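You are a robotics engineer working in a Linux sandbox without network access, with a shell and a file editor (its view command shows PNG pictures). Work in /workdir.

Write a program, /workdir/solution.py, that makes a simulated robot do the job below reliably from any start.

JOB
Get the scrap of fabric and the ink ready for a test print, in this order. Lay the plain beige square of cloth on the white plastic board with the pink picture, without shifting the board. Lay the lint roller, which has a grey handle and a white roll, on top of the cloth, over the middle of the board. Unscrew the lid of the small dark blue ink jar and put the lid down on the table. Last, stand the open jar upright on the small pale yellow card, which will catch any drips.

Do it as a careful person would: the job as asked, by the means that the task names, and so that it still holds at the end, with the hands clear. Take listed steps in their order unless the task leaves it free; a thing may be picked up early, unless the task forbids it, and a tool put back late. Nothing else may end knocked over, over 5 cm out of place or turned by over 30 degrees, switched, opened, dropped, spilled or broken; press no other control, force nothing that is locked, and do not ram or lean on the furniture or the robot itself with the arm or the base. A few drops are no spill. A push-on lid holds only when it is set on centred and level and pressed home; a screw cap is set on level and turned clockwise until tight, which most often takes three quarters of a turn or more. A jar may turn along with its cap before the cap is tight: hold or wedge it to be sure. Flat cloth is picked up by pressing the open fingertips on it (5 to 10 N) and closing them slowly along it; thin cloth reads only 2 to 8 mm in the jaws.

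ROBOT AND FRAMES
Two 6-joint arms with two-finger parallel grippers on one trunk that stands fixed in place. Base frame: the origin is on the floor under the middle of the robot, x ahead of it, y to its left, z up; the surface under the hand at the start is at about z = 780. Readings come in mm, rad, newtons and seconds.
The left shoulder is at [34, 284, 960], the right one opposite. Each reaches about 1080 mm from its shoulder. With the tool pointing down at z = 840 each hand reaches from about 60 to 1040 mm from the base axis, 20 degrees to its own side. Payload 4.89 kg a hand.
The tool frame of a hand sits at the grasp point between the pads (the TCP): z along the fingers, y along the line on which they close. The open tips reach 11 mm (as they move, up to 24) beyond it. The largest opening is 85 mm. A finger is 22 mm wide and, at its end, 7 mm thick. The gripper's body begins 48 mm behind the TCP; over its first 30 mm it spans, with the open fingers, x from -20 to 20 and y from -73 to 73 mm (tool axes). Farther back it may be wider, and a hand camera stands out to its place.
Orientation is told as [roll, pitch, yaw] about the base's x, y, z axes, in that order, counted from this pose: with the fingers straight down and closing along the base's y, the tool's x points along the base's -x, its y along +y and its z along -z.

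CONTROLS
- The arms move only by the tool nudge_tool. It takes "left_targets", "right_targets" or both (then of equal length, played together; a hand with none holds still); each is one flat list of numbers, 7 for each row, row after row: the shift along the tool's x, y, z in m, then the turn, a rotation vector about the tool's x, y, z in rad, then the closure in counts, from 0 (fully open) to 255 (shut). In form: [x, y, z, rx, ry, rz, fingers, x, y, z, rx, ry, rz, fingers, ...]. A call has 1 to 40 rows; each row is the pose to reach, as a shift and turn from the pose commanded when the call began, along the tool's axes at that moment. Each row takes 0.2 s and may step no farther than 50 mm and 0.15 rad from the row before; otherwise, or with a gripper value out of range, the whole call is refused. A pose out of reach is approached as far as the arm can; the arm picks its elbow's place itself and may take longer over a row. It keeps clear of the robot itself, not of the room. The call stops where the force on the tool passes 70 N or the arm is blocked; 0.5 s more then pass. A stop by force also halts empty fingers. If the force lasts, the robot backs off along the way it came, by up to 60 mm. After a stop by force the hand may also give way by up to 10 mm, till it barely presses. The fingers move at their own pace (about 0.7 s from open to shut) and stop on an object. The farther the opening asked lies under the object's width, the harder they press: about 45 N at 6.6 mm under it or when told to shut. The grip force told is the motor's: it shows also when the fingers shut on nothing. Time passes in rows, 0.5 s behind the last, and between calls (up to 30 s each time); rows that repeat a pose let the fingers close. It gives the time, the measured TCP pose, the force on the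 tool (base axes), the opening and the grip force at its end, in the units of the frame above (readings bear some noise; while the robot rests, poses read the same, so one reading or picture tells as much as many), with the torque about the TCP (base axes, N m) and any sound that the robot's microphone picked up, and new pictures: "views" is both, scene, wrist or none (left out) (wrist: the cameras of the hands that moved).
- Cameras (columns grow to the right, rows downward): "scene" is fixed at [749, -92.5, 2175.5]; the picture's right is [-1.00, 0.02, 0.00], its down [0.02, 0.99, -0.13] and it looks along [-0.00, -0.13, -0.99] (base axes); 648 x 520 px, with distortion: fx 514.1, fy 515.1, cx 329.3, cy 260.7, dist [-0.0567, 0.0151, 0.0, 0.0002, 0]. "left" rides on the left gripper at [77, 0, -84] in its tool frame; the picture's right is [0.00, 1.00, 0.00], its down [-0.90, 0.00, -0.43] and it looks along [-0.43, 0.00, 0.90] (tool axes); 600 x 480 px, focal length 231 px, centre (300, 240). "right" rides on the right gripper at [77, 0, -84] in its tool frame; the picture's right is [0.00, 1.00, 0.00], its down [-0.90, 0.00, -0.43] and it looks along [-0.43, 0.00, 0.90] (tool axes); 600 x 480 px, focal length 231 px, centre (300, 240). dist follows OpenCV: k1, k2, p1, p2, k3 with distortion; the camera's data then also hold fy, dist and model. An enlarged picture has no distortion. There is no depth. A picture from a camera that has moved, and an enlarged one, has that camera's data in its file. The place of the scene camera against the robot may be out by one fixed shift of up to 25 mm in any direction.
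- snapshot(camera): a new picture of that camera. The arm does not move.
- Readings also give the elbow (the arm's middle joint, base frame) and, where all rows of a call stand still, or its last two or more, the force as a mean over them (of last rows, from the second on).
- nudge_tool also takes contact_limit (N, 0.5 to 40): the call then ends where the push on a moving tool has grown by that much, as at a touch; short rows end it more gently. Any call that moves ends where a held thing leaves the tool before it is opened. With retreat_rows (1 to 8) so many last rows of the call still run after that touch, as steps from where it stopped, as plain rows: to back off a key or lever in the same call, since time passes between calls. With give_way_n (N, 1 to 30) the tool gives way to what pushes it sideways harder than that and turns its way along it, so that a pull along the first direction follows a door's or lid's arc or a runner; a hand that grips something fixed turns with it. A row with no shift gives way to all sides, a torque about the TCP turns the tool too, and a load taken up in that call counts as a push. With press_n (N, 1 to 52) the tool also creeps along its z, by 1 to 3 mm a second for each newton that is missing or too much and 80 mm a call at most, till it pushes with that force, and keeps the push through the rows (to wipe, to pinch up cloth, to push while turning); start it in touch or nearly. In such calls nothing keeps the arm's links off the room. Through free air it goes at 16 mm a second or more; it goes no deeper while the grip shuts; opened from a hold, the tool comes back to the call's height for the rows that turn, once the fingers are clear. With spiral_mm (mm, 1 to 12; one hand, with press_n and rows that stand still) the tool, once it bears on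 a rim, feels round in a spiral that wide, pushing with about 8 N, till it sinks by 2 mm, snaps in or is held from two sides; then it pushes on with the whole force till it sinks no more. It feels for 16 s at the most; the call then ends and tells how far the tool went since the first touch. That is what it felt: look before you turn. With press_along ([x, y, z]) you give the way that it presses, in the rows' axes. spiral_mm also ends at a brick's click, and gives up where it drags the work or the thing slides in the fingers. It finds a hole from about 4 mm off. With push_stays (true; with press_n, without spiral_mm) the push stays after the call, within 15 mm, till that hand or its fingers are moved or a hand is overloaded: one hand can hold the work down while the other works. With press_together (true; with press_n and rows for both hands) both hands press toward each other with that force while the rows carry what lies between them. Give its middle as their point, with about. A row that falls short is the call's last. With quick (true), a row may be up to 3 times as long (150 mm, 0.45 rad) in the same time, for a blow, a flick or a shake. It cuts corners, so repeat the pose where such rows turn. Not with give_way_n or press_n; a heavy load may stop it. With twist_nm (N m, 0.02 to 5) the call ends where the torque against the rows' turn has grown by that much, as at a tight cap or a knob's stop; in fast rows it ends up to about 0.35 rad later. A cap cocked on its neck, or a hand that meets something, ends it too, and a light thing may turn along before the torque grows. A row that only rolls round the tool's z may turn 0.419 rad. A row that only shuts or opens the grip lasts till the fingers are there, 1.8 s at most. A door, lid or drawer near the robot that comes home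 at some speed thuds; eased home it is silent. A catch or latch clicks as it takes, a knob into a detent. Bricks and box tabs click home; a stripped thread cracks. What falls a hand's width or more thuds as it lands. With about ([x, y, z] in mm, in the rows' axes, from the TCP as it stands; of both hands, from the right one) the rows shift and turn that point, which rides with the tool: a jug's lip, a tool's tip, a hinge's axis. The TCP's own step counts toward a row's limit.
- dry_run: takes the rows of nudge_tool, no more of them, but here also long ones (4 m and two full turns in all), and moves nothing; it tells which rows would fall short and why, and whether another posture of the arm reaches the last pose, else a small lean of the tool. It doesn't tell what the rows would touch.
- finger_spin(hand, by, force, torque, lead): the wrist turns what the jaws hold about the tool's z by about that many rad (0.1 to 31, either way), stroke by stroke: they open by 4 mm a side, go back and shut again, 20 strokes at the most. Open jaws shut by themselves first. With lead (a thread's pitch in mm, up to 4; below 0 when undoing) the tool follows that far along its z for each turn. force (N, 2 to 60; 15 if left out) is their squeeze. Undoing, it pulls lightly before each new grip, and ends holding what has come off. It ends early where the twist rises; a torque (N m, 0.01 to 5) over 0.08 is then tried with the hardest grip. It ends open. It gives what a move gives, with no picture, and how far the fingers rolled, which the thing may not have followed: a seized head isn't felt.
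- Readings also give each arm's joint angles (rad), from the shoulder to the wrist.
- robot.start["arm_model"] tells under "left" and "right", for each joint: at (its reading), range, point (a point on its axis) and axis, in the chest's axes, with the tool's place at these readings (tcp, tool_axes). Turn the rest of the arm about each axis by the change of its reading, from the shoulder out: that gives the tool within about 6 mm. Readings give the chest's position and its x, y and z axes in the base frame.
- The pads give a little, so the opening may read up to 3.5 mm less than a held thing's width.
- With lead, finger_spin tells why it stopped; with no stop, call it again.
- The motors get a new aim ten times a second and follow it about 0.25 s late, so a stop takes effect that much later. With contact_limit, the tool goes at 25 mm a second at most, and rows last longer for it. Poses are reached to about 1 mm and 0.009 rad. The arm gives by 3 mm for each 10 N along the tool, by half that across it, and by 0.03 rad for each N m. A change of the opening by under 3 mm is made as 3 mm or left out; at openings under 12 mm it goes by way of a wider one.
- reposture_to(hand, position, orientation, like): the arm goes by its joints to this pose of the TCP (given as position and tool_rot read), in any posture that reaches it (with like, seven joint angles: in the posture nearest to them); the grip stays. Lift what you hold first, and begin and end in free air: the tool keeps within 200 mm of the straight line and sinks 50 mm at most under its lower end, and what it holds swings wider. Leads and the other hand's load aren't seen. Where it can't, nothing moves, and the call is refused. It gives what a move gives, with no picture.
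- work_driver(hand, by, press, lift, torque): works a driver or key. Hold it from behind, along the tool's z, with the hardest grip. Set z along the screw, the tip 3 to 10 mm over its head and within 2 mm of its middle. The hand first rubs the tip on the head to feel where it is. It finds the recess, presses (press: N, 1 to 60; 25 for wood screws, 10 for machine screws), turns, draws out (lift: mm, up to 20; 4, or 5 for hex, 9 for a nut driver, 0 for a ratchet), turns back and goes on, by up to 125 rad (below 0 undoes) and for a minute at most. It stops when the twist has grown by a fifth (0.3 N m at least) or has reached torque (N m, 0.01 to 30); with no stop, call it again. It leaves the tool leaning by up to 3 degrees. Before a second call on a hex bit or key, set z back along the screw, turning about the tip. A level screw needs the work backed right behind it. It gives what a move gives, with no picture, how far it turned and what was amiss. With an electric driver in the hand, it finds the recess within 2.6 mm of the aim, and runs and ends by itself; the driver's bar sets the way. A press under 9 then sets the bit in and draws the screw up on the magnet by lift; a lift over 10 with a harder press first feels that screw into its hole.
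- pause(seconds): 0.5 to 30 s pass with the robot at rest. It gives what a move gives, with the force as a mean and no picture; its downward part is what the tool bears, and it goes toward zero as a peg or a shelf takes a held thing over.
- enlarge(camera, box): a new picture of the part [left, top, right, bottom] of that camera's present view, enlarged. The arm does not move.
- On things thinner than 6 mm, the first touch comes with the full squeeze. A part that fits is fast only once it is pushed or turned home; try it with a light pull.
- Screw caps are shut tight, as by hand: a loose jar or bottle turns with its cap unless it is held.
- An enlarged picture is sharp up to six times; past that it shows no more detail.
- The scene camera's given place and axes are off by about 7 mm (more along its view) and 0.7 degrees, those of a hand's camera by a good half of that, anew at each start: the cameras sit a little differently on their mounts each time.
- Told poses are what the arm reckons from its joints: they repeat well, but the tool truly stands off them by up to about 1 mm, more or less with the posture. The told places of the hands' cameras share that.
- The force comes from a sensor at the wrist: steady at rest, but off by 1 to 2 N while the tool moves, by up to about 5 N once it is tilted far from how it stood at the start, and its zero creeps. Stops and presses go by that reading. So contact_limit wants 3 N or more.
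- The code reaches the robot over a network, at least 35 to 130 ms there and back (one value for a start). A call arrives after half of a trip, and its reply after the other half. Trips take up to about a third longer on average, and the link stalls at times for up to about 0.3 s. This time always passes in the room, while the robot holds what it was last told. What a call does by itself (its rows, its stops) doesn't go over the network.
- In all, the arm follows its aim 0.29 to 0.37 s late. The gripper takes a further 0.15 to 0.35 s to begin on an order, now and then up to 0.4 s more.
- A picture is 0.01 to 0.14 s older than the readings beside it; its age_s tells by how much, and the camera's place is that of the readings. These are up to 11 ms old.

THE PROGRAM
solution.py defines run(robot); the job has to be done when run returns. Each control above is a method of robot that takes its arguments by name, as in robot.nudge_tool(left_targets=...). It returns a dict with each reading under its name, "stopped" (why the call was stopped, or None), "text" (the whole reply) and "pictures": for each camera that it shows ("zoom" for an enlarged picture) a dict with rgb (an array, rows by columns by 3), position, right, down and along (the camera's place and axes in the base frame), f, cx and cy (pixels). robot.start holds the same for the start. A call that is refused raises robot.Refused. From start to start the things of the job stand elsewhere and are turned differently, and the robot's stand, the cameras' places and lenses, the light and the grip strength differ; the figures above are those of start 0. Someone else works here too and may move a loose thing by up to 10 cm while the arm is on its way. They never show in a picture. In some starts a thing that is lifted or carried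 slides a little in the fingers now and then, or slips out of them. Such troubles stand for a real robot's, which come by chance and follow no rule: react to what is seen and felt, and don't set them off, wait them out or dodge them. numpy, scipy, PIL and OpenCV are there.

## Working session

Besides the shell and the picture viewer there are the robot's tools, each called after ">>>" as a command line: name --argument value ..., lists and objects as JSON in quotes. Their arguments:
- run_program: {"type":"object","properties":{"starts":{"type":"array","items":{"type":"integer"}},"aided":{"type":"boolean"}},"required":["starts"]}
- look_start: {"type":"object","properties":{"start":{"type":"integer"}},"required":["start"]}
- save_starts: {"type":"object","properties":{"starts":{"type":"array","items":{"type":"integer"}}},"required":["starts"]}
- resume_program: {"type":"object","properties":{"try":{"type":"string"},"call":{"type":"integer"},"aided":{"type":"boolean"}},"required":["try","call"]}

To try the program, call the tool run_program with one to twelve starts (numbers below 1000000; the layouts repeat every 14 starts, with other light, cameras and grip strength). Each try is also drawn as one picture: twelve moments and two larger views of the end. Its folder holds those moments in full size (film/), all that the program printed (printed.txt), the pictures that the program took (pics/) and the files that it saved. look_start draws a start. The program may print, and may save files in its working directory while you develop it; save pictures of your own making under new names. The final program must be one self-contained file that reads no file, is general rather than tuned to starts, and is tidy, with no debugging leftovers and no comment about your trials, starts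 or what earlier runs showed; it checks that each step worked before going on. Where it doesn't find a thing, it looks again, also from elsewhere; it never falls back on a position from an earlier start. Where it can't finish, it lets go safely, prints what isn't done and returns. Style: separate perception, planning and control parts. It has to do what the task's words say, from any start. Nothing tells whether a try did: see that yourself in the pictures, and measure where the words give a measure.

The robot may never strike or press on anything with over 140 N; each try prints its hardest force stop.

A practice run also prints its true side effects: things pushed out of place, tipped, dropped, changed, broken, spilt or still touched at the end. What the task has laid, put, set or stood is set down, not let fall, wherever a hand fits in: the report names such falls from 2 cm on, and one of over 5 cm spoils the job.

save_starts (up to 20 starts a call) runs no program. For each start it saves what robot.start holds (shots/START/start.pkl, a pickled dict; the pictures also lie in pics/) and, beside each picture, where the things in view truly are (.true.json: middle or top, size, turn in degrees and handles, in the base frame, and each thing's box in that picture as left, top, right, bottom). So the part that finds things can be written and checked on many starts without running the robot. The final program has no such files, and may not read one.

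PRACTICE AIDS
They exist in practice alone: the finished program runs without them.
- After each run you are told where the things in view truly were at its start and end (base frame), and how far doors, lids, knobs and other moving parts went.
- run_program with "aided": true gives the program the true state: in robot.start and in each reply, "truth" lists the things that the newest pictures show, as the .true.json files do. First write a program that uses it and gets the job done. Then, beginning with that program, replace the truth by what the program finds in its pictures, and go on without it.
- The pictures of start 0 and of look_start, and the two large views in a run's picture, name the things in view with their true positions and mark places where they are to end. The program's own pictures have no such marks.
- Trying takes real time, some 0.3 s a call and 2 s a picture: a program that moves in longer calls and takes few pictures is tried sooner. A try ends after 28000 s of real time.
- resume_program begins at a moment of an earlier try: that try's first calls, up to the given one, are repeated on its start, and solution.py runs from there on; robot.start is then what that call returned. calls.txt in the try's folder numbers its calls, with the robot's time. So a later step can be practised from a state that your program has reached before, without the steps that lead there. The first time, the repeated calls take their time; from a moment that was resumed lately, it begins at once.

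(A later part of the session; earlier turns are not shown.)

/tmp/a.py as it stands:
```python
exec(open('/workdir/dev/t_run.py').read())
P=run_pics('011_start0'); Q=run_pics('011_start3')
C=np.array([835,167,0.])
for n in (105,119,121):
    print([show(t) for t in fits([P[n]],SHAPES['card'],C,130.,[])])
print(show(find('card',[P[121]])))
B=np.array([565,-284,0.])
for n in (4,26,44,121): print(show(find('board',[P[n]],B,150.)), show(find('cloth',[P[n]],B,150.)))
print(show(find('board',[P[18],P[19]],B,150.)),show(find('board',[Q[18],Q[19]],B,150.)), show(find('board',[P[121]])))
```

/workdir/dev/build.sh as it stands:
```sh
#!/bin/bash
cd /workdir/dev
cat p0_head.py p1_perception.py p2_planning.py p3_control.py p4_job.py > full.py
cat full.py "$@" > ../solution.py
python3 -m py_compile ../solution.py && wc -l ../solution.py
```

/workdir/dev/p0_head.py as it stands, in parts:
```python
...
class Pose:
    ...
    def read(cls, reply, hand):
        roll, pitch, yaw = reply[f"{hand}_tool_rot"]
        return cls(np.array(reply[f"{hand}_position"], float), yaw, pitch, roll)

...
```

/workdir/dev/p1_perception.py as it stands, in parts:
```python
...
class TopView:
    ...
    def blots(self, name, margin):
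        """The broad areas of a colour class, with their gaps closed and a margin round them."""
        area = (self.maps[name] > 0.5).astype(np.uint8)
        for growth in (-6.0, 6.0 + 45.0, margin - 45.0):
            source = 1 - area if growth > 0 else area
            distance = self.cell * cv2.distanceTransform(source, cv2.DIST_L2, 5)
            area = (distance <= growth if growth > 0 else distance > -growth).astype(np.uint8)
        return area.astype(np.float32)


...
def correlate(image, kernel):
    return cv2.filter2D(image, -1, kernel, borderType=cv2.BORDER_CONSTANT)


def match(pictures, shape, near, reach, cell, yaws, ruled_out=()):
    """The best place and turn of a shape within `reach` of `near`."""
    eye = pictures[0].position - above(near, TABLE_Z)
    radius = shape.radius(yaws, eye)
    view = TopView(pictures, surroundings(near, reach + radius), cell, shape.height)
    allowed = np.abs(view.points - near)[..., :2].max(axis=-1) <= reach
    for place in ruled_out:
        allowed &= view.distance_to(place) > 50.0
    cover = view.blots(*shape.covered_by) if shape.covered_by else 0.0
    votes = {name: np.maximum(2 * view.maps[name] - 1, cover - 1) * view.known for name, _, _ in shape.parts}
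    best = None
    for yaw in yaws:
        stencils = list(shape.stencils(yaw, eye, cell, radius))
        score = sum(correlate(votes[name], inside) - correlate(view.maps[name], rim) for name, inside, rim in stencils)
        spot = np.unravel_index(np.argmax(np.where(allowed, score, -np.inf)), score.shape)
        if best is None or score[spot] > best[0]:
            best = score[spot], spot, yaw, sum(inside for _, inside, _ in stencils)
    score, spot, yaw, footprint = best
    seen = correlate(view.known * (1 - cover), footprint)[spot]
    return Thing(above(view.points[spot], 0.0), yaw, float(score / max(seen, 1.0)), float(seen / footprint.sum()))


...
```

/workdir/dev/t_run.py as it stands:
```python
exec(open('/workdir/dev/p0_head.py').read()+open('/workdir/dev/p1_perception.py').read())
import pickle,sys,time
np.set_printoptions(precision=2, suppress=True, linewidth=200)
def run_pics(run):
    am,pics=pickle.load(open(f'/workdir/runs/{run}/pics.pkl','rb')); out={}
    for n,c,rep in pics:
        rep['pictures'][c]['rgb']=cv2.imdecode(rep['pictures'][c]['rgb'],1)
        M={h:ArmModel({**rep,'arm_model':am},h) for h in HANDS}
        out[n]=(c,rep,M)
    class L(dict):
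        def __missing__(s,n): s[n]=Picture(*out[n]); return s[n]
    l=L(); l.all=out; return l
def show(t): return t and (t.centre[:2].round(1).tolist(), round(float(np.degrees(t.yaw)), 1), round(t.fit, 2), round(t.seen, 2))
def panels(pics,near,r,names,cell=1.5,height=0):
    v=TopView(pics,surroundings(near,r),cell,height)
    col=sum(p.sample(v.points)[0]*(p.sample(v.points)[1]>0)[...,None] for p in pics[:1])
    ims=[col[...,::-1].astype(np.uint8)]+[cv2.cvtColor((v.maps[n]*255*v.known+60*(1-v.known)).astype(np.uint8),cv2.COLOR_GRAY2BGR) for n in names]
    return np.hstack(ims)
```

```bash
cd /workdir/dev && python3 - <<'EOF'
s=open('p1_perception.py').read()
s=s.replace('''        for growth in (-6.0, 6.0 + 45.0, margin - 45.0):
            source = 1 - area if growth > 0 else area
            distance = self.cell * cv2.distanceTransform(source, cv2.DIST_L2, 5)
''','''        for growth in np.array([-6.0, 6.0 + 45.0, margin - 45.0]) / self.cell:
            distance = cv2.distanceTransform(1 - area if growth > 0 else area, cv2.DIST_L2, 5)
''')
s=s.replace('''    cover = view.blots(*shape.covered_by) if shape.covered_by else 0.0
    votes = {name: np.maximum(2 * view.maps[name] - 1, cover - 1) * view.known for name, _, _ in shape.parts}
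''','''    telling = view.known * (1 - view.blots(*shape.covered_by)) if shape.covered_by else view.known
    votes = {name: (2 * view.maps[name] - 1) * telling for name, _, _ in shape.parts}
''')
s=s.replace("correlate(view.known * (1 - cover), footprint)","correlate(telling, footprint)")
open('p1_perception.py','w').write(s)
EOF
python3 /tmp/a.py; ./build.sh dbg.py
```

```text
[([833.7, 168.8], -32.4, 0.85, 1.0)]
[([835.8, 168.8], -30.8, 0.46, 0.44)]
[([832.7, 174.9], -31.6, 0.81, 0.49)]
([832.9, 174.9], -31.8, 0.8, 0.49)
([560.2, -282.8], 13.4, 0.92, 1.0) None
([560.2, -282.8], 13.4, 0.94, 0.29) ([550.5, -284.5], 11.6, 0.83, 1.0)
([560.2, -282.8], 13.4, 0.91, 0.3) ([550.5, -284.5], 11.6, 0.53, 1.0)
([556.2, -282.8], 13.4, 0.95, 0.29) ([548.5, -284.5], 11.6, 0.62, 1.0)
([566.2, -280.8], 13.4, 0.78, 0.85) ([556.2, -158.8], -0.8, 0.67, 0.91) ([557.2, -282.8], 13.4, 0.94, 0.29)
1188 ../solution.py
```

>>> run_program --starts '[1,2,3,4,5,6,7,8,9,10,12,13]' --aided true

```text
start 1: the program ran to its end; ended at 271 s after 118 calls; force stops 0; side effects: none; picture: runs/013_start1/film.png
truly, at the start (base frame, mm): calico square middle [501.0, 159.0, 781.0], its own corners [[346.0, 318.0, 781.0], [344.0, 15.0, 781.0], [647.0, 7.0, 781.0], [649.0, 309.0, 781.0]], 100% lying open; plastic board middle [569.0, -303.0, 781.0], turned 8.0 degrees; lint roller middle [814.0, -227.0, 806.0], turned 106.0 degrees; ink jar middle [717.0, -31.0, 819.0], turned -90.0 degrees; side table top [804.0, -211.0, 780.0], turned -90.0 degrees; swatch card middle [816.0, 129.0, 781.0], turned -81.0 degrees; ink jar lid middle [717.0, -31.0, 854.0], turned -90.0 degrees; mixing cup middle [873.0, 280.0, 828.0], turned -90.0 degrees
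truly, at the end (base frame, mm): calico square middle [582.0, -302.0, 782.0], its own corners [[405.0, -170.0, 782.0], [451.0, -468.0, 782.0], [750.0, -427.0, 781.0], [700.0, -132.0, 782.0]], 100% lying open; plastic board middle [569.0, -303.0, 781.0], turned 8.0 degrees; lint roller middle [582.0, -316.0, 807.0], turned 104.0 degrees; ink jar middle [818.0, 128.0, 820.0], turned -100.0 degrees; side table top [804.0, -211.0, 780.0], turned -90.0 degrees; swatch card middle [816.0, 129.0, 781.0], turned -81.0 degrees; stained rag middle [636.0, -697.0, 788.0], its own corners [[458.0, -638.0, 781.0], [553.0, -858.0, 781.0], [813.0, -740.0, 781.0], [707.0, -529.0, 782.0]], 71% lying open
done: lay the cloth on the board
done: lay the roller on the cloth
done: unscrew the lid and put it down
done: stand the jar on the card

start 2: the program crashed; ended at 93 s after 33 calls; force stops 0; side effects: none; picture: runs/013_start2/film.png
truly, at the start (base frame, mm): calico square middle [451.0, 159.0, 781.0], its own corners [[296.0, 318.0, 781.0], [294.0, 15.0, 781.0], [597.0, 7.0, 781.0], [599.0, 309.0, 781.0]], 100% lying open; plastic board middle [464.0, -223.0, 781.0], turned -170.0 degrees; lint roller middle [929.0, -205.0, 806.0], turned -58.0 degrees; ink jar middle [694.0, 0.0, 819.0], turned -90.0 degrees; side table top [754.0, -211.0, 780.0], turned -90.0 degrees; swatch card middle [695.0, 333.0, 781.0], turned 110.0 degrees; ink jar lid middle [694.0, 0.0, 854.0], turned -90.0 degrees; rubber stamp middle [900.0, -49.0, 816.0], turned -90.0 degrees
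truly, at the end (base frame, mm): calico square middle [472.0, -228.0, 783.0], its own corners [[295.0, -100.0, 782.0], [346.0, -397.0, 782.0], [632.0, -351.0, 782.0], [587.0, -56.0, 782.0]], 100% lying open; plastic board middle [464.0, -223.0, 781.0], turned -170.0 degrees; lint roller middle [929.0, -205.0, 806.0], turned -58.0 degrees; ink jar middle [694.0, 0.0, 819.0], turned -90.0 degrees; side table top [754.0, -211.0, 780.0], turned -90.0 degrees; swatch card middle [695.0, 333.0, 781.0], turned 110.0 degrees; rubber stamp middle [900.0, -49.0, 816.0], turned -90.0 degrees; proof card middle [1070.0, -80.0, 781.0], turned -90.0 degrees; stirring stick middle [1104.0, -261.0, 782.0], turned -90.0 degrees; ink jar lid middle [694.0, 0.0, 854.0], turned -90.0 degrees; ink pad middle [900.0, 80.0, 786.0], turned -90.0 degrees; test print middle [1020.0, -448.0, 781.0], its own corners [[868.0, -349.0, 780.0], [875.0, -558.0, 781.0], [1172.0, -548.0, 780.0], [1164.0, -338.0, 780.0]], 100% lying open; paper sheet middle [972.0, -531.0, 780.0], its own corners [[804.0, -459.0, 780.0], [848.0, -664.0, 780.0], [1139.0, -602.0, 780.0], [1095.0, -397.0, 780.0]], 100% lying open
done: lay the cloth on the board
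setback (lay the roller on the cloth): the roller is no longer where it was
Traceback (most recent call last):
  File "solution.py", line 936, in accomplish
    act()
    ~~~^^
  File "solution.py", line 1057, in lay_roller
    self.pick_up("roller", transfer, (12.0, 60.0))
    ~~~~~~~~~~~~^^^^^^^^^^^^^^^^^^^^^^^^^^^^^^^^^^
  File "solution.py", line 1021, in pick_up
    thing = lookout.confirm(name, [hand])
  File "solution.py", line 887, in confirm
    raise Setback(f"the {name} is no longer where it was")
<run_path>.Setback: the roller is no longer where it was

During handling of the above exception, another exception occurred:

Traceback (most recent call last):
  File "solution.py", line 1184, in run
    try: Job(_spy).run()
         ~~~~~~~~~~~~~^^
  File "solution.py", line 923, in run
    while steps and self.accomplish(*steps[0]):
                    ~~~~~~~~~~~~~~~^^^^^^^^^^^
  File "solution.py", line 939, in accomplish
    self.let_go()
    ~~~~~~~~~~~^^
  File "solution.py", line 950, in let_go
    arms.release(hand, min(OPEN, max(arms.width(hand) + 25, PINCH_OPENING)))
    ~~~~~~~~~~~~^^^^^^^^^^^^^^^^^^^^^^^^^^^^^^^^^^^^^^^^^^^^^^^^^^^^^^^^^^^^
  File "solution.py", line 800, in release
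    self.move({hand: [self.pose(hand).backed(HOVER)]}, step=25.0)
    ~~~~~~~~~^^^^^^^^^^^^^^^^^^^^^^^^^^^^^^^^^^^^^^^^^^^^^^^^^^^^
  File "solution.py", line 752, in move
    return self.play({hand: track + track[-1:] * rest for hand, track in tracks.items()}, **options)
           ~~~~~~~~~^^^^^^^^^^^^^^^^^^^^^^^^^^^^^^^^^^^^^^^^^^^^^^^^^^^^^^^^^^^^^^^^^^^^^^^^^^^^^^^^
  File "solution.py", line 726, in play
    raise Setback("a pose was out of reach")
<run_path>.Setback: a pose was out of reach

start 3: the program ran to its end; ended at 354 s after 139 calls; force stops 0; side effects: none; picture: runs/013_start3/film.png
truly, at the start (base frame, mm): calico square middle [551.0, 259.0, 781.0], its own corners [[396.0, 418.0, 781.0], [394.0, 115.0, 781.0], [697.0, 106.0, 781.0], [699.0, 409.0, 781.0]], 100% lying open; plastic board middle [560.0, -162.0, 781.0], turned -91.0 degrees; lint roller middle [1072.0, -136.0, 806.0], turned 153.0 degrees; ink jar middle [760.0, 69.0, 819.0], turned -90.0 degrees; side table top [854.0, -111.0, 780.0], turned -90.0 degrees; swatch card middle [823.0, 220.0, 781.0], turned -119.0 degrees; ink jar lid middle [760.0, 69.0, 854.0], turned -90.0 degrees; stained rag middle [686.0, -597.0, 788.0], its own corners [[508.0, -538.0, 781.0], [603.0, -758.0, 781.0], [863.0, -640.0, 781.0], [757.0, -429.0, 782.0]], 71% lying open; mixing cup middle [916.0, 380.0, 828.0], turned -90.0 degrees
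truly, at the end (base frame, mm): calico square middle [572.0, -172.0, 782.0], its own corners [[418.0, -13.0, 782.0], [416.0, -316.0, 782.0], [714.0, -321.0, 782.0], [721.0, -24.0, 782.0]], 100% lying open; plastic board middle [560.0, -162.0, 781.0], turned -91.0 degrees; lint roller middle [576.0, -180.0, 808.0], turned 157.0 degrees; ink jar middle [827.0, 222.0, 820.0], turned -101.0 degrees; side table top [854.0, -111.0, 780.0], turned -90.0 degrees; swatch card middle [823.0, 220.0, 781.0], turned -119.0 degrees; stained rag middle [686.0, -597.0, 788.0], its own corners [[508.0, -538.0, 781.0], [603.0, -758.0, 781.0], [863.0, -640.0, 781.0], [757.0, -429.0, 782.0]], 71% lying open
done: lay the cloth on the board
setback (lay the roller on the cloth): stopped in row 11 (right hand): the held thing left the tool; the commanded pose is now the measured one
done: lay the roller on the cloth
done: unscrew the lid and put it down
done: stand the jar on the card

start 4: the program ran to its end; ended at 295 s after 133 calls; force stops 0; side effects: none; picture: runs/013_start4/film.png
truly, at the start (base frame, mm): calico square middle [501.0, 209.0, 781.0], its own corners [[346.0, 368.0, 781.0], [344.0, 65.0, 781.0], [647.0, 57.0, 781.0], [649.0, 359.0, 781.0]], 100% lying open; plastic board middle [559.0, -300.0, 781.0], turned -94.0 degrees; lint roller middle [949.0, -235.0, 806.0], turned 169.0 degrees; ink jar middle [744.0, 34.0, 819.0], turned -90.0 degrees; side table top [804.0, -161.0, 780.0], turned -90.0 degrees; swatch card middle [798.0, 212.0, 781.0], turned -7.0 degrees; ink jar lid middle [744.0, 34.0, 854.0], turned -90.0 degrees
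truly, at the end (base frame, mm): calico square middle [563.0, -308.0, 783.0], its own corners [[422.0, -140.0, 782.0], [399.0, -442.0, 782.0], [699.0, -466.0, 782.0], [713.0, -167.0, 782.0]], 100% lying open; plastic board middle [559.0, -300.0, 781.0], turned -94.0 degrees; lint roller middle [576.0, -307.0, 808.0], turned 168.0 degrees; ink jar middle [800.0, 210.0, 820.0], turned -90.0 degrees; side table top [804.0, -161.0, 780.0], turned -90.0 degrees; swatch card middle [798.0, 212.0, 781.0], turned -7.0 degrees; stained rag middle [636.0, -647.0, 788.0], its own corners [[458.0, -588.0, 781.0], [553.0, -808.0, 781.0], [813.0, -690.0, 781.0], [707.0, -479.0, 782.0]], 71% lying open
done: lay the cloth on the board
done: lay the roller on the cloth
done: unscrew the lid and put it down
setback (stand the jar on the card): stopped in row 8 (left hand): the held thing left the tool; the commanded pose is now the measured one
done: stand the jar on the card

start 5: the program ran to its end; ended at 518 s after 227 calls; force stops 0; side effects: none; picture: runs/013_start5/film.png
truly, at the start (base frame, mm): calico square middle [551.0, 209.0, 781.0], its own corners [[395.0, 368.0, 781.0], [394.0, 65.0, 781.0], [697.0, 57.0, 781.0], [699.0, 359.0, 781.0]], 100% lying open; plastic board middle [634.0, -143.0, 781.0], turned -90.0 degrees; lint roller middle [975.0, -207.0, 806.0], turned 26.0 degrees; ink jar middle [794.0, 67.0, 819.0], turned -90.0 degrees; side table top [854.0, -161.0, 780.0], turned -90.0 degrees; swatch card middle [792.0, 289.0, 781.0], turned -166.0 degrees; ink jar lid middle [794.0, 67.0, 854.0], turned -90.0 degrees
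truly, at the end (base frame, mm): calico square middle [636.0, -133.0, 782.0], its own corners [[490.0, 33.0, 781.0], [473.0, -269.0, 782.0], [763.0, -289.0, 782.0], [792.0, 4.0, 782.0]], 100% lying open; plastic board middle [634.0, -143.0, 781.0], turned -90.0 degrees; lint roller middle [613.0, -157.0, 808.0], turned 26.0 degrees; ink jar middle [797.0, 288.0, 820.0], turned -99.0 degrees; side table top [854.0, -161.0, 780.0], turned -90.0 degrees; swatch card middle [792.0, 289.0, 781.0], turned -166.0 degrees; stained rag middle [686.0, -647.0, 788.0], its own corners [[509.0, -588.0, 781.0], [604.0, -808.0, 781.0], [863.0, -690.0, 781.0], [757.0, -479.0, 782.0]], 71% lying open
done: lay the cloth on the board
done: lay the roller on the cloth
done: unscrew the lid and put it down
setback (stand the jar on the card): the card was not found
setback (stand the jar on the card): the card was not found
setback (stand the jar on the card): the card was not found
setback (stand the jar on the card): the card was not found
setback (stand the jar on the card): the card was not found
setback (stand the jar on the card): the card was not found
NOT done: stand the jar on the card

start 6: the program ran to its end; ended at 317 s after 139 calls; force stops 0; side effects: none; picture: runs/013_start6/film.png
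truly, at the start (base frame, mm): calico square middle [551.0, 159.0, 781.0], its own corners [[396.0, 318.0, 781.0], [394.0, 15.0, 781.0], [697.0, 6.0, 781.0], [699.0, 309.0, 781.0]], 100% lying open; plastic board middle [560.0, -225.0, 781.0], turned 75.0 degrees; lint roller middle [950.0, -216.0, 806.0], turned -128.0 degrees; ink jar middle [794.0, 24.0, 819.0], turned -90.0 degrees; side table top [854.0, -211.0, 780.0], turned -90.0 degrees; swatch card middle [787.0, 291.0, 781.0], turned -90.0 degrees; ink jar lid middle [794.0, 24.0, 854.0], turned -90.0 degrees
truly, at the end (base frame, mm): calico square middle [573.0, -227.0, 782.0], its own corners [[463.0, -35.0, 781.0], [386.0, -328.0, 782.0], [678.0, -407.0, 782.0], [753.0, -120.0, 782.0]], 100% lying open; plastic board middle [560.0, -225.0, 781.0], turned 75.0 degrees; lint roller middle [573.0, -211.0, 808.0], turned -127.0 degrees; ink jar middle [791.0, 292.0, 820.0], turned -102.0 degrees; side table top [854.0, -211.0, 780.0], turned -90.0 degrees; swatch card middle [787.0, 291.0, 781.0], turned -90.0 degrees; stained rag middle [686.0, -697.0, 788.0], its own corners [[508.0, -638.0, 781.0], [603.0, -858.0, 781.0], [863.0, -740.0, 781.0], [757.0, -529.0, 782.0]], 71% lying open
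done: lay the cloth on the board
done: lay the roller on the cloth
done: unscrew the lid and put it down
setback (stand the jar on the card): the card was not found
done: stand the jar on the card

start 7: the program ran to its end; ended at 518 s after 231 calls; force stops 0; side effects: none; picture: runs/013_start7/film.png
truly, at the start (base frame, mm): calico square middle [501.0, 159.0, 781.0], its own corners [[346.0, 318.0, 781.0], [344.0, 15.0, 781.0], [647.0, 7.0, 781.0], [649.0, 309.0, 781.0]], 100% lying open; plastic board middle [605.0, -266.0, 781.0], turned 73.0 degrees; lint roller middle [1031.0, -284.0, 806.0], turned 175.0 degrees; ink jar middle [744.0, 22.0, 819.0], turned -90.0 degrees; side table top [804.0, -211.0, 780.0], turned -90.0 degrees; swatch card middle [749.0, 320.0, 781.0], turned 57.0 degrees; ink jar lid middle [744.0, 22.0, 854.0], turned -90.0 degrees
truly, at the end (base frame, mm): calico square middle [608.0, -266.0, 783.0], its own corners [[515.0, -67.0, 781.0], [416.0, -352.0, 782.0], [693.0, -451.0, 783.0], [787.0, -174.0, 782.0]], 100% lying open; plastic board middle [605.0, -266.0, 781.0], turned 73.0 degrees; lint roller middle [619.0, -265.0, 808.0], turned -177.0 degrees; ink jar middle [757.0, 321.0, 820.0], turned -104.0 degrees; side table top [804.0, -211.0, 780.0], turned -90.0 degrees; swatch card middle [749.0, 320.0, 781.0], turned 57.0 degrees; stained rag middle [636.0, -697.0, 788.0], its own corners [[458.0, -638.0, 781.0], [553.0, -858.0, 781.0], [813.0, -740.0, 781.0], [707.0, -529.0, 782.0]], 71% lying open
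done: lay the cloth on the board
setback (lay the roller on the cloth): the fingers touched something on their way in
done: lay the roller on the cloth
done: unscrew the lid and put it down
setback (stand the jar on the card): the card was not found
setback (stand the jar on the card): the card was not found
setback (stand the jar on the card): the card was not found
setback (stand the jar on the card): the card was not found
setback (stand the jar on the card): the card was not found
setback (stand the jar on the card): the card was not found
NOT done: stand the jar on the card

start 8: the program ran to its end; ended at 275 s after 117 calls; force stops 0; side effects: none; picture: runs/013_start8/film.png
truly, at the start (base frame, mm): calico square middle [451.0, 159.0, 781.0], its own corners [[296.0, 318.0, 781.0], [294.0, 15.0, 781.0], [597.0, 7.0, 781.0], [599.0, 309.0, 781.0]], 100% lying open; plastic board middle [471.0, -210.0, 781.0], turned -2.0 degrees; lint roller middle [829.0, -173.0, 806.0], turned -15.0 degrees; ink jar middle [694.0, -5.0, 819.0], turned -90.0 degrees; side table top [754.0, -211.0, 780.0], turned -90.0 degrees; swatch card middle [714.0, 209.0, 781.0], turned 172.0 degrees; ink jar lid middle [694.0, -5.0, 854.0], turned -90.0 degrees
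truly, at the end (base frame, mm): calico square middle [489.0, -208.0, 782.0], its own corners [[342.0, -44.0, 782.0], [329.0, -347.0, 782.0], [630.0, -362.0, 781.0], [635.0, -64.0, 781.0]], 100% lying open; plastic board middle [471.0, -210.0, 781.0], turned -2.0 degrees; lint roller middle [453.0, -206.0, 808.0], turned -15.0 degrees; ink jar middle [714.0, 207.0, 820.0], turned -96.0 degrees; side table top [754.0, -211.0, 780.0], turned -90.0 degrees; swatch card middle [714.0, 209.0, 781.0], turned 172.0 degrees; stained rag middle [586.0, -697.0, 788.0], its own corners [[408.0, -638.0, 781.0], [503.0, -858.0, 781.0], [763.0, -740.0, 781.0], [657.0, -529.0, 782.0]], 71% lying open
done: lay the cloth on the board
done: lay the roller on the cloth
done: unscrew the lid and put it down
done: stand the jar on the card

start 9: the program ran to its end; ended at 272 s after 118 calls; force stops 0; side effects: none; picture: runs/013_start9/film.png
truly, at the start (base frame, mm): calico square middle [551.0, 159.0, 781.0], its own corners [[396.0, 318.0, 781.0], [394.0, 15.0, 781.0], [697.0, 6.0, 781.0], [699.0, 309.0, 781.0]], 100% lying open; plastic board middle [531.0, -236.0, 781.0], turned -87.0 degrees; lint roller middle [914.0, -292.0, 806.0], turned -5.0 degrees; ink jar middle [794.0, -7.0, 819.0], turned -90.0 degrees; side table top [854.0, -211.0, 780.0], turned -90.0 degrees; swatch card middle [799.0, 212.0, 781.0], turned -11.0 degrees; ink jar lid middle [794.0, -7.0, 854.0], turned -90.0 degrees
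truly, at the end (base frame, mm): calico square middle [541.0, -241.0, 783.0], its own corners [[377.0, -93.0, 782.0], [397.0, -394.0, 782.0], [688.0, -382.0, 782.0], [678.0, -88.0, 782.0]], 100% lying open; plastic board middle [531.0, -236.0, 781.0], turned -87.0 degrees; lint roller middle [512.0, -228.0, 807.0], turned -5.0 degrees; ink jar middle [804.0, 211.0, 820.0], turned -101.0 degrees; side table top [854.0, -211.0, 780.0], turned -90.0 degrees; swatch card middle [799.0, 212.0, 781.0], turned -11.0 degrees; stained rag middle [686.0, -697.0, 788.0], its own corners [[508.0, -638.0, 781.0], [603.0, -858.0, 781.0], [863.0, -740.0, 781.0], [757.0, -529.0, 782.0]], 71% lying open
done: lay the cloth on the board
done: lay the roller on the cloth
done: unscrew the lid and put it down
done: stand the jar on the card

start 10: the program ran to its end; ended at 293 s after 123 calls; force stops 0; side effects: none; picture: runs/013_start10/film.png
truly, at the start (base frame, mm): calico square middle [501.0, 209.0, 781.0], its own corners [[346.0, 368.0, 781.0], [344.0, 65.0, 781.0], [647.0, 57.0, 781.0], [649.0, 359.0, 781.0]], 100% lying open; plastic board middle [527.0, -254.0, 781.0], turned 83.0 degrees; lint roller middle [925.0, -209.0, 806.0], turned -153.0 degrees; ink jar middle [722.0, 19.0, 819.0], turned -90.0 degrees; side table top [804.0, -161.0, 780.0], turned -90.0 degrees; swatch card middle [797.0, 174.0, 781.0], turned 15.0 degrees; ink jar lid middle [722.0, 19.0, 854.0], turned -90.0 degrees
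truly, at the end (base frame, mm): calico square middle [535.0, -253.0, 783.0], its own corners [[397.0, -80.0, 782.0], [367.0, -381.0, 782.0], [655.0, -414.0, 782.0], [698.0, -121.0, 782.0]], 100% lying open; plastic board middle [527.0, -254.0, 781.0], turned 83.0 degrees; lint roller middle [545.0, -243.0, 808.0], turned -153.0 degrees; ink jar middle [800.0, 177.0, 820.0], turned -103.0 degrees; side table top [804.0, -161.0, 780.0], turned -90.0 degrees; swatch card middle [797.0, 174.0, 781.0], turned 15.0 degrees; stained rag middle [636.0, -647.0, 788.0], its own corners [[458.0, -588.0, 781.0], [553.0, -808.0, 781.0], [813.0, -690.0, 781.0], [707.0, -479.0, 782.0]], 71% lying open
done: lay the cloth on the board
done: lay the roller on the cloth
done: unscrew the lid and put it down
done: stand the jar on the card

start 12: the program ran to its end; ended at 400 s after 168 calls; force stops 0; side effects: none; picture: runs/013_start12/film.png
truly, at the start (base frame, mm): calico square middle [501.0, 209.0, 781.0], its own corners [[346.0, 368.0, 781.0], [344.0, 65.0, 781.0], [647.0, 57.0, 781.0], [649.0, 359.0, 781.0]], 100% lying open; plastic board middle [556.0, -256.0, 781.0], turned 62.0 degrees; lint roller middle [1028.0, -162.0, 806.0], turned -7.0 degrees; ink jar middle [744.0, 55.0, 819.0], turned -90.0 degrees; side table top [804.0, -161.0, 780.0], turned -90.0 degrees; swatch card middle [767.0, 198.0, 781.0], turned 21.0 degrees; mixing cup middle [900.0, 366.0, 828.0], turned -90.0 degrees; ink jar lid middle [744.0, 55.0, 854.0], turned -90.0 degrees
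truly, at the end (base frame, mm): calico square middle [561.0, -242.0, 784.0], its own corners [[349.0, -298.0, 782.0], [613.0, -445.0, 782.0], [756.0, -186.0, 782.0], [503.0, -49.0, 781.0]], 99% lying open; plastic board middle [556.0, -256.0, 781.0], turned 62.0 degrees; lint roller middle [542.0, -245.0, 808.0], turned -10.0 degrees; ink jar middle [771.0, 201.0, 820.0], turned -133.0 degrees; side table top [804.0, -161.0, 780.0], turned -90.0 degrees; swatch card middle [767.0, 198.0, 781.0], turned 21.0 degrees; stained rag middle [636.0, -647.0, 788.0], its own corners [[458.0, -588.0, 781.0], [553.0, -808.0, 781.0], [813.0, -690.0, 781.0], [707.0, -479.0, 782.0]], 71% lying open
setback (lay the cloth on the board): the cloth is not in both hands
done: lay the cloth on the board
done: lay the roller on the cloth
done: unscrew the lid and put it down
done: stand the jar on the card

start 13: the program ran to its end; ended at 332 s after 140 calls; force stops 0; side effects: none; picture: runs/013_start13/film.png
truly, at the start (base frame, mm): calico square middle [551.0, 209.0, 781.0], its own corners [[396.0, 368.0, 781.0], [394.0, 65.0, 781.0], [697.0, 56.0, 781.0], [699.0, 359.0, 781.0]], 100% lying open; plastic board middle [663.0, -283.0, 781.0], turned -90.0 degrees; lint roller middle [722.0, -64.0, 806.0], turned 27.0 degrees; ink jar middle [794.0, 61.0, 819.0], turned -90.0 degrees; side table top [854.0, -161.0, 780.0], turned -90.0 degrees; swatch card middle [862.0, 262.0, 781.0], turned 0.0 degrees; ink jar lid middle [794.0, 61.0, 854.0], turned -90.0 degrees
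truly, at the end (base frame, mm): calico square middle [682.0, -278.0, 783.0], its own corners [[541.0, -110.0, 781.0], [518.0, -411.0, 782.0], [815.0, -432.0, 782.0], [822.0, -137.0, 782.0]], 100% lying open; plastic board middle [663.0, -283.0, 781.0], turned -90.0 degrees; lint roller middle [655.0, -291.0, 807.0], turned 28.0 degrees; ink jar middle [862.0, 258.0, 820.0], turned -100.0 degrees; side table top [854.0, -161.0, 780.0], turned -90.0 degrees; swatch card middle [862.0, 262.0, 781.0], turned 0.0 degrees; stained rag middle [686.0, -647.0, 788.0], its own corners [[508.0, -588.0, 781.0], [603.0, -808.0, 781.0], [863.0, -690.0, 781.0], [757.0, -479.0, 782.0]], 71% lying open
done: lay the cloth on the board
done: lay the roller on the cloth
done: unscrew the lid and put it down
done: stand the jar on the card
```

```bash
cd /workdir/runs; cut2(){ sed -e "s/the commanded pose.*//" -e 's/_run_code\///' | cut -c1-${1:-230}; }; echo == 2; tail -9 013_start2/log.txt | cut2; echo == 3; grep -n "" 013_start3/log.txt | sed -n '40,75p' | cut -d: -f2- | cut2; echo == 4;  grep -B7 -A22 "left the tool" 013_start4/log.txt | cut2
```

```text
== 2
      find board ['right'] ([463.8, -228.2], -80.0, 0.95, 0.27) ('TRUE', [464.0, -223.0, 781.0], -170.0, 0, None)
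28 t=79.4 _close_look/look_at/travel  |r [909.3, -246.9, 1014.4] rpy[0, -20, 12] F[0.3, 1.1, -0.9] w85.2 g0.1 
29 snap right look_at/take/picture
      find roller ['right'] ([930.4, -213.6], -58.4, 0.81, 1.0) ('TRUE', [929.0, -205.0, 806.0], -58.0, 0, None)
30 t=86.1 lay_roller/pick_up/travel  |r [916.1, -189.7, 908.7] rpy[0, 0, -59] F[0.1, 0.3, 0.7] w62.1 g0.1 
31 snap right confirm/take/picture
      find roller ['right'] ([943.1, -232.1], -58.4, 0.53, 0.88) ('TRUE', [929.0, -205.0, 806.0], -58.0, 0, None)
32 t=91.5 let_go/release/set_jaws  |r [916.1, -189.8, 908.5] rpy[0, 0, -58] F[0.1, -0.2, 0.7] w85.2 g0.2 
33 t=93.0 let_go/release  |r [913.9, -189.8, 982.9] rpy[0, 0, -58] F[0.4, 0.3, 0.2] w85.2 g0.0 ['right hand out of reach, approached as far as the arm can: row 4 (row 4: joint 3 at its end (1 is at the shoulder); short by 26.0 mm 
== 3
      find board ['right'] ([561.8, -170.2], -0.8, 0.94, 0.28) ('TRUE', [560.0, -162.0, 781.0], -91.0, 0, None)
29 t=85.6 _close_look/look_at/travel  |r [992.2, -148.2, 1004.8] rpy[0, -30, 16] F[-0.4, 0.1, -0.3] w84.8 g0.0 
30 snap right look_at/take/picture
      find roller ['right'] ([1067.7, -139.8], 152.6, 0.82, 1.0) ('TRUE', [1072.0, -136.0, 806.0], 153.0, 0, None)
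31 t=94.7 lay_roller/pick_up/travel  |r [954.7, -80.6, 887.4] rpy[0, 42, 153] F[0.3, 0.2, 0.3] w84.8 g0.1 
32 snap right confirm/take/picture
      find roller ['right'] ([1071.5, -130.0], 153.4, 0.79, 1.0) ('TRUE', [1072.0, -136.0, 806.0], 153.0, 0, None)
33 t=96.9 lay_roller/pick_up  |r [975.9, -80.8, 863.6] rpy[0, 42, 153] F[-0.1, 0.1, 0.4] w84.8 g0.1 
34 t=100.4 lay_roller/pick_up/reach_in {'contact_limit': 6.0} |r [1017.5, -102.1, 811.8] rpy[0, 42, 153] F[-0.5, 0.2, 0.3] w84.8 g0.0 
35 t=102.5 pick_up/grip/set_jaws  |r [1017.5, -102.1, 811.6] rpy[0, 42, 153] F[-0.3, -0.2, 0.3] w51.2 g51.1 
36 t=105.3 lay_roller/carry  |r [1012.7, -103.8, 896.9] rpy[0, 42, 153] F[-0.4, 0.3, -0.5] w10.4 g1.6 ['stopped in row 11 (right hand): the held thing left the tool; 
37 t=109.8 let_go/touch_down {'contact_limit': 4.0} |r [1012.5, -103.8, 856.4] rpy[0, 42, 153] F[0.3, -0.4, 1.4] w0.0 g34.7 ["stopped in row 19 (right hand): the force on the tool changed by as much as was asked; 
38 t=112.1 let_go/release/set_jaws  |r [1012.4, -103.5, 856.1] rpy[0, 42, 153] F[0.0, 0.2, 0.0] w50.1 g0.0 
39 t=113.6 let_go/release  |r [952.1, -72.9, 930.0] rpy[0, 42, 153] F[0.2, -0.1, -0.4] w50.1 g0.1 
40 t=119.5 _close_look/look_at/travel  |r [588.3, -157.4, 1164.9] rpy[0, 0, 26] F[-0.2, 0.2, 0.0] w85.2 g0.1 
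41 snap right look_at/take/picture
      find board ['right'] ([561.0, -169.0], -0.8, 0.93, 0.28) ('TRUE', [560.0, -162.0, 781.0], -91.0, 0, None)
42 t=123.5 _close_look/look_at/travel  |r [989.5, -154.2, 1003.3] rpy[0, -30, 16] F[-0.6, 0.5, -0.2] w85.2 g0.1 
43 snap right look_at/take/picture
      find roller ['right'] ([1026.4, -133.8], 150.0, 0.82, 1.0) ('TRUE', [1032.0, -132.0, 806.0], 150.0, 18, None)
44 t=133.2 lay_roller/pick_up/travel  |r [986.5, -136.9, 892.9] rpy[-12, 35, 149] F[0.1, -0.1, 0.0] w62.0 g0.0 
45 snap right confirm/take/picture
      find roller ['right'] ([1027.4, -123.2], 150.8, 0.84, 0.69) ('TRUE', [1032.0, -132.0, 806.0], 150.0, 18, None)
46 t=137.0 lay_roller/pick_up  |r [1004.2, -127.8, 870.4] rpy[-12, 35, 150] F[-0.1, 0.4, 0.4] w62.0 g0.0 
47 t=140.6 lay_roller/pick_up/reach_in {'contact_limit': 6.0} |r [1045.9, -136.8, 813.3] rpy[-12, 35, 150] F[-0.1, 0.3, 0.1] w62.0 g0.0 
48 t=142.1 pick_up/grip/set_jaws  |r [1045.8, -136.7, 814.5] rpy[-12, 35, 150] F[-0.3, 0.3, 1.7] w25.6 g52.9 
49 t=146.0 lay_roller/carry  |r [1039.2, -138.6, 928.3] rpy[-12, 35, 150] F[-0.5, 0.3, -1.8] w25.6 g52.7 
50 t=151.5 lay_roller/carry  |r [590.4, -186.3, 931.6] rpy[-12, 35, 150] F[0.3, 0.5, -1.7] w25.6 g52.6 
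51 t=153.8 lay_roller/carry  |r [589.6, -188.0, 834.6] rpy[-12, 35, 150] F[-0.4, 0.3, -0.8] w25.6 g53.1 
52 t=156.4 lay_roller/carry/touch_down {'contact_limit': 4.0} |r [589.7, -188.1, 816.6] rpy[-12, 35, 150] F[-0.2, 0.2, 1.1] w25.6 g52.7 ["stopped in row 10 (right hand): the force on the tool changed by as much as was asked; 
53 t=158.3 carry/release/set_jaws  |r [589.7, -188.1, 816.8] rpy[-12, 35, 150] F[-0.5, 0.0, 0.0] w53.2 g0.0 
54 t=159.9 lay_roller/carry/release  |r [529.9, -178.3, 896.6] rpy[-12, 35, 150] F[0.0, 0.3, 0.1] w53.2 g0.0 
55 t=165.8 _close_look/look_at/travel  |r [585.9, -155.8, 1163.2] rpy[0, 0, 26] F[-0.6, -0.4, -0.4] w85.2 g0.0 
56 snap right look_at/take/picture
      find board ['right'] ([562.2, -169.8], -0.8, 0.94, 0.28) ('TRUE', [560.0, -162.0, 781.0], -91.0, 0, None)
57 t=167.8 _close_look/look_at/travel  |r [610.4, -155.4, 1014.4] rpy[0, 0, 26] F[-0.8, -0.3, 0.8] w85.2 g0.0 
== 4
104 t=243.0 move_jar/pick_up/travel  |l [521.6, 173.0, 930.8] rpy[0, 0, 0] F[-0.3, -0.3, 0.2] w84.6 g0.0 
105 snap left confirm/take/picture
      find jar ['left'] ([520.5, 171.3], 0.0, 0.74, 1.0) ('TRUE', [526.0, 173.0, 819.0], -101.0, 0, None)
106 t=244.1 stand_jar_on_card/move_jar/pick_up  |l [521.0, 171.3, 899.6] rpy[0, 0, 0] F[-0.2, 0.3, 0.3] w84.6 g0.2 
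107 t=247.6 move_jar/pick_up/reach_in {'contact_limit': 6.0} |l [520.2, 171.6, 830.1] rpy[0, 0, 0] F[0.0, 0.2, 0.6] w84.6 g0.1 
108 t=249.8 pick_up/grip/set_jaws  |l [520.1, 171.5, 830.1] rpy[0, 0, 0] F[0.0, 0.0, 0.6] w60.5 g54.2 
109 t=251.2 stand_jar_on_card/move_jar/carry  |l [520.5, 171.5, 848.6] rpy[0, 0, 0] F[0.0, 0.2, -1.6] w60.5 g53.8 
110 t=253.6 stand_jar_on_card/move_jar/carry  |l [658.8, 190.9, 848.1] rpy[0, 0, 0] F[-0.5, -0.2, 0.3] w0.0 g16.8 ['stopped in row 8 (left hand): the held thing left the tool; 
111 t=255.7 let_go/release/set_jaws  |l [658.9, 190.9, 848.3] rpy[0, 0, 0] F[-0.4, 0.4, 0.2] w49.5 g0.1 
112 t=257.5 let_go/release  |l [658.5, 190.9, 948.4] rpy[0, 0, 0] F[-0.1, -0.1, 0.3] w49.5 g0.2 
113 t=260.4 _close_look/look_at/travel  |l [833.6, 198.1, 1033.2] rpy[0, 0, -16] F[-0.4, 0.3, -0.2] w85.0 g0.1 
114 snap left look_at/take/picture
      find card ['left'] ([793.6, 209.0], -7.6, 0.93, 1.0) ('TRUE', [798.0, 212.0, 781.0], -7.0, 0, None)
115 t=263.2 _close_look/look_at/travel  |l [701.9, 174.3, 994.3] rpy[0, 0, -21] F[0.0, 0.5, 0.0] w85.0 g0.0 
116 snap left look_at/take/picture
      find jar ['left'] ([580.7, 182.9], 0.0, 0.83, 1.0) ('TRUE', [583.0, 183.0, 819.0], -90.0, 0, None)
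117 t=265.6 _close_look/look_at/travel  |l [622.7, 164.1, 994.0] rpy[0, 0, -25] F[-0.1, 0.6, 0.2] w85.0 g0.1 
118 snap left look_at/take/picture
      find jar ['left'] ([578.9, 181.8], 0.0, 0.79, 1.0) ('TRUE', [583.0, 183.0, 819.0], -90.0, 0, None)
119 t=268.3 move_jar/pick_up/travel  |l [578.3, 181.6, 930.3] rpy[0, 0, 0] F[-0.3, -0.2, 0.5] w85.0 g0.1 
120 snap left confirm/take/picture
      find jar ['left'] ([577.2, 180.0], 0.0, 0.73, 1.0) ('TRUE', [583.0, 183.0, 819.0], -90.0, 0, None)
121 t=269.4 stand_jar_on_card/move_jar/pick_up  |l [577.7, 180.0, 900.1] rpy[0, 0, 0] F[-0.2, 0.2, 0.1] w85.0 g0.1 
122 t=272.9 move_jar/pick_up/reach_in {'contact_limit': 6.0} |l [576.8, 179.7, 830.0] rpy[0, 0, 0] F[-0.2, 0.2, 0.5] w85.0 g0.2 
123 t=275.1 pick_up/grip/set_jaws  |l [576.8, 179.7, 830.0] rpy[0, 0, 0] F[0.1, 0.1, 0.5] w61.6 g54.3 
124 t=276.4 stand_jar_on_card/move_jar/carry  |l [577.2, 180.0, 847.9] rpy[0, 0, 0] F[-0.1, 0.3, -2.1] w61.6 g54.4 
125 t=279.6 stand_jar_on_card/move_jar/carry  |l [793.5, 208.8, 848.0] rpy[0, 0, 0] F[-0.4, 0.3, -1.8] w61.6 g54.2 
126 t=282.1 move_jar/carry/touch_down {'contact_limit': 4.0} |l [793.6, 208.6, 831.3] rpy[0, 0, 0] F[-0.4, 0.5, -1.2] w61.6 g54.3 ["stopped in row 10 (left hand): the force on the tool changed by as much as was asked; 
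127 t=284.3 carry/release/set_jaws  |l [793.0, 208.8, 831.8] rpy[0, 0, 0] F[-0.2, -0.3, 0.2] w85.0 g0.0 
128 t=285.8 move_jar/carry/release  |l [793.2, 208.6, 931.3] rpy[0, 0, 0] F[-0.4, 0.4, 0.3] w85.0 g0.0 
```

```bash
cd /workdir/runs; cut2(){ sed -e "s/the commanded pose.*//" -e 's/_run_code\///' | cut -c1-${1:-230}; }; echo == 7; grep -B5 -A12 "reach_in.*stopped" 013_start7/log.txt | cut2; echo == 12; sed -n '14,48p' 013_start12/log.txt | cut2 260
```

```text
== 7
      find roller ['right'] ([1022.7, -281.6], 173.4, 0.77, 1.0) ('TRUE', [1031.0, -284.0, 806.0], 175.0, 0, None)
30 t=78.5 lay_roller/pick_up/travel  |r [976.2, -275.6, 907.6] rpy[0, -10, -6] F[-1.2, -0.2, 1.1] w85.1 g0.0 
31 snap right confirm/take/picture
      find roller ['right'] ([1022.4, -280.7], 174.2, 0.69, 1.0) ('TRUE', [1031.0, -284.0, 806.0], 175.0, 0, None)
32 t=82.9 lay_roller/pick_up  |r [979.8, -276.5, 877.5] rpy[0, -10, -7] F[-0.6, -0.7, 1.4] w85.1 g0.1 
33 t=85.5 lay_roller/pick_up/reach_in {'contact_limit': 6.0} |r [986.7, -276.1, 841.4] rpy[1, -10, -7] F[0.4, -0.4, 2.5] w85.1 g0.4 ["stopped in row 9 (right hand): the force on the tool changed by as much as was asked; 
34 t=86.6 let_go/release/set_jaws  |r [986.2, -276.8, 841.4] rpy[1, -10, -7] F[0.5, -0.1, 3.5] w85.1 g0.3 
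35 t=88.3 let_go/release  |r [968.5, -274.5, 938.5] rpy[0, -10, -6] F[-0.6, -0.9, 0.6] w85.1 g0.2 
36 t=91.8 _close_look/look_at/travel  |r [623.6, -255.9, 1164.2] rpy[0, 0, 16] F[-0.2, -1.1, 1.2] w85.1 g0.0 
37 snap right look_at/take/picture
      find board ['right'] ([597.0, -265.0], -18.4, 0.85, 0.29) ('TRUE', [605.0, -266.0, 781.0], 73.0, 0, None)
38 t=95.9 _close_look/look_at/travel  |r [982.6, -288.4, 1014.2] rpy[0, -20, 8] F[-2.0, -2.0, 0.9] w85.1 g0.1 
39 snap right look_at/take/picture
      find roller ['right'] ([1072.7, -232.8], -176.8, 0.73, 1.0) ('TRUE', [1080.0, -234.0, 806.0], -177.0, 0, None)
40 t=99.4 _close_look/look_at/travel  |r [994.8, -247.0, 1005.7] rpy[0, -30, 10] F[-1.6, -1.4, 1.7] w85.1 g0.1 
41 snap right look_at/take/picture
      find roller ['right'] ([1071.1, -231.9], -177.6, 0.68, 1.0) ('TRUE', [1080.0, -234.0, 806.0], -177.0, 0, None)
42 t=104.5 lay_roller/pick_up/travel  |r [981.3, -235.0, 901.9] rpy[0, -20, 3] F[-1.1, -0.5, 0.8] w85.1 g0.0 
== 12
      find cloth ['left'] ([497.0, 211.0], -2.4, 0.87, 1.0) ('TRUE', [501.0, 209.0, 781.0], None, None, 1.0)
8 t=26.7 lay_cloth/pinch_cloth/travel  |l [619.8, 326.2, 902.8] rpy[0, 0, -92] F[0.5, -0.8, -0.3] w50.3 g0.1 |r [610.0, 85.8, 902.2] rpy[0, 0, -93] F[0.8, -0.1, 0.2] w50.3 g0.1 
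9 snap left confirm/take/picture
10 snap right confirm/take/picture
      find cloth ['left', 'right'] ([502.5, 210.5], -0.8, 0.92, 0.96) ('TRUE', [501.0, 209.0, 781.0], None, None, 1.0)
11 t=28.3 lay_cloth/pinch_cloth  |l [614.9, 332.1, 831.4] rpy[0, 0, -89] F[0.3, -0.1, -0.1] w50.3 g0.1 |r [619.1, 86.9, 832.5] rpy[0, 0, -89] F[0.0, -0.5, 0.4] w50.3 g0.2 
12 t=30.1 lay_cloth/pinch_cloth/reach_in {'contact_limit': 6.0} |l [614.5, 330.8, 807.9] rpy[0, 0, -89] F[0.5, -0.1, -0.1] w50.3 g0.0 |r [618.8, 86.8, 807.8] rpy[0, 0, -89] F[0.8, 0.4, 0.3] w50.3 g0.0 
13 t=31.8 lay_cloth/pinch_cloth/set_jaws {'press_n': 7.0} |l [614.7, 331.3, 802.6] rpy[0, 0, -89] F[-1.1, 0.3, 9.2] w50.8 g2.3 |r [618.8, 86.9, 802.7] rpy[0, 0, -89] F[1.3, -1.3, 7.3] w50.3 g0.6 
14 t=35.4 lay_cloth/pinch_cloth/set_jaws {'press_n': 7.0} |l [614.9, 330.9, 806.2] rpy[0, 0, -89] F[-1.1, -0.3, 6.4] w2.4 g55.6 |r [619.1, 87.7, 806.0] rpy[0, 0, -89] F[0.0, -0.5, 8.2] w0.0 g50.9 
15 t=37.8 let_go/release/set_jaws  |r [619.5, 87.4, 806.3] rpy[0, 0, -89] F[0.6, -0.2, 0.7] w49.6 g0.0 
16 t=39.5 let_go/release  |r [618.0, 87.2, 902.8] rpy[0, 0, -89] F[0.8, 0.5, -0.9] w49.6 g0.1 
17 t=40.6 let_go/touch_down {'contact_limit': 4.0} |l [615.0, 331.0, 806.5] rpy[0, 0, -89] F[0.1, -0.3, 1.4] w2.4 g55.6 ["stopped in row 3 (left hand): the force on the tool changed by as much as was asked; 
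18 t=47.9 let_go/release/set_jaws  |l [614.2, 331.2, 806.0] rpy[0, 0, -89] F[0.2, -0.3, -0.4] w50.3 g0.1 
19 t=49.4 let_go/release  |l [613.7, 331.1, 905.6] rpy[0, 0, -89] F[0.6, 0.2, -0.8] w50.3 g0.0 
20 t=53.8 look_at/park/travel  |l [401.6, 601.1, 1019.8] rpy[0, 0, 0] F[0.3, -0.2, -0.4] w85.2 g0.1 
21 t=58.5 _close_look/look_at/travel  |r [581.6, -238.8, 1162.9] rpy[0, 0, 19] F[0.7, 0.7, -0.8] w85.2 g0.1 
22 snap right look_at/take/picture
      find board ['right'] ([555.5, -248.5], -29.2, 0.89, 1.0) ('TRUE', [556.0, -256.0, 781.0], 62.0, 0, None)
23 t=62.5 look_at/park/travel  |r [399.9, -679.3, 1018.2] rpy[0, 0, 0] F[0.5, 0.3, -0.1] w85.2 g0.0 
24 t=66.1 _close_look/look_at/travel  |l [527.8, 197.6, 1161.2] rpy[0, 0, -25] F[-0.7, 0.3, -0.7] w85.2 g0.1 
25 snap left look_at/take/picture
      find cloth ['left'] ([510.0, 214.0], -3.2, 0.81, 1.0) ('TRUE', [519.0, 212.0, 781.0], None, None, 1.0)
26 t=71.9 lay_cloth/pinch_cloth/travel  |l [633.1, 327.4, 901.9] rpy[0, 0, -93] F[0.0, -0.3, 0.2] w50.3 g0.0 |r [619.8, 87.7, 902.2] rpy[0, 0, -93] F[1.1, -0.4, 0.6] w50.3 g0.0 
27 snap left confirm/take/picture
28 snap right confirm/take/picture
      find cloth ['left', 'right'] ([521.5, 213.5], -3.4, 0.86, 0.96) ('TRUE', [519.0, 212.0, 781.0], None, None, 1.0)
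29 t=73.5 lay_cloth/pinch_cloth  |l [619.9, 330.5, 832.0] rpy[0, 0, -88] F[0.1, 0.2, -0.5] w50.3 g0.1 |r [630.4, 90.7, 831.8] rpy[0, 0, -88] F[-0.1, -0.5, 0.6] w50.3 g0.0 
30 t=75.3 lay_cloth/pinch_cloth/reach_in {'contact_limit': 6.0} |l [620.6, 330.5, 807.7] rpy[0, 0, -88] F[0.6, 0.3, -0.2] w50.3 g0.1 |r [630.1, 92.1, 807.9] rpy[0, 0, -87] F[0.1, 0.3, -0.3] w50.3 g0.0 
31 t=77.0 lay_cloth/pinch_cloth/set_jaws {'press_n': 7.0} |l [620.5, 330.6, 802.7] rpy[0, 0, -88] F[-1.3, -0.2, 8.8] w50.8 g1.4 |r [630.2, 92.2, 802.5] rpy[0, 0, -87] F[-0.4, -0.7, 8.3] w50.8 g2.1 
32 t=85.8 lay_cloth/pinch_cloth/set_jaws {'press_n': 7.0} |l [620.8, 330.7, 806.0] rpy[0, 0, -88] F[0.5, -0.5, 6.4] w2.4 g55.4 |r [629.8, 92.6, 805.8] rpy[0, 0, -88] F[-0.8, 0.0, 7.0] w2.4 g55.7 
33 t=87.1 lay_cloth/pinch_cloth/carry_cloth  |l [615.1, 328.5, 828.9] rpy[-1, 0, -88] F[0.0, 0.5, -0.8] w2.4 g55.6 |r [624.5, 92.9, 828.0] rpy[0, 0, -88] F[1.2, 0.0, -1.4] w2.4 g55.7 
34 t=90.7 lay_cloth/carry_cloth  |l [497.1, 323.6, 1072.7] rpy[0, 0, -88] F[-0.1, 0.3, -0.7] w2.4 g54.7 |r [508.4, 87.8, 1073.0] rpy[0, 0, -88] F[1.4, -0.5, -1.1] w2.4 g55.4 
35 t=98.1 lay_cloth/carry_cloth  |l [372.8, -334.0, 1073.6] rpy[0, 0, -29] F[0.5, 0.5, -0.3] w2.4 g55.7 |r [579.9, -448.5, 1072.1] rpy[0, 0, -29] F[0.8, 1.3, 0.9] w2.0 g55.6 
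36 snap left confirm/take/picture
37 snap right confirm/take/picture
```

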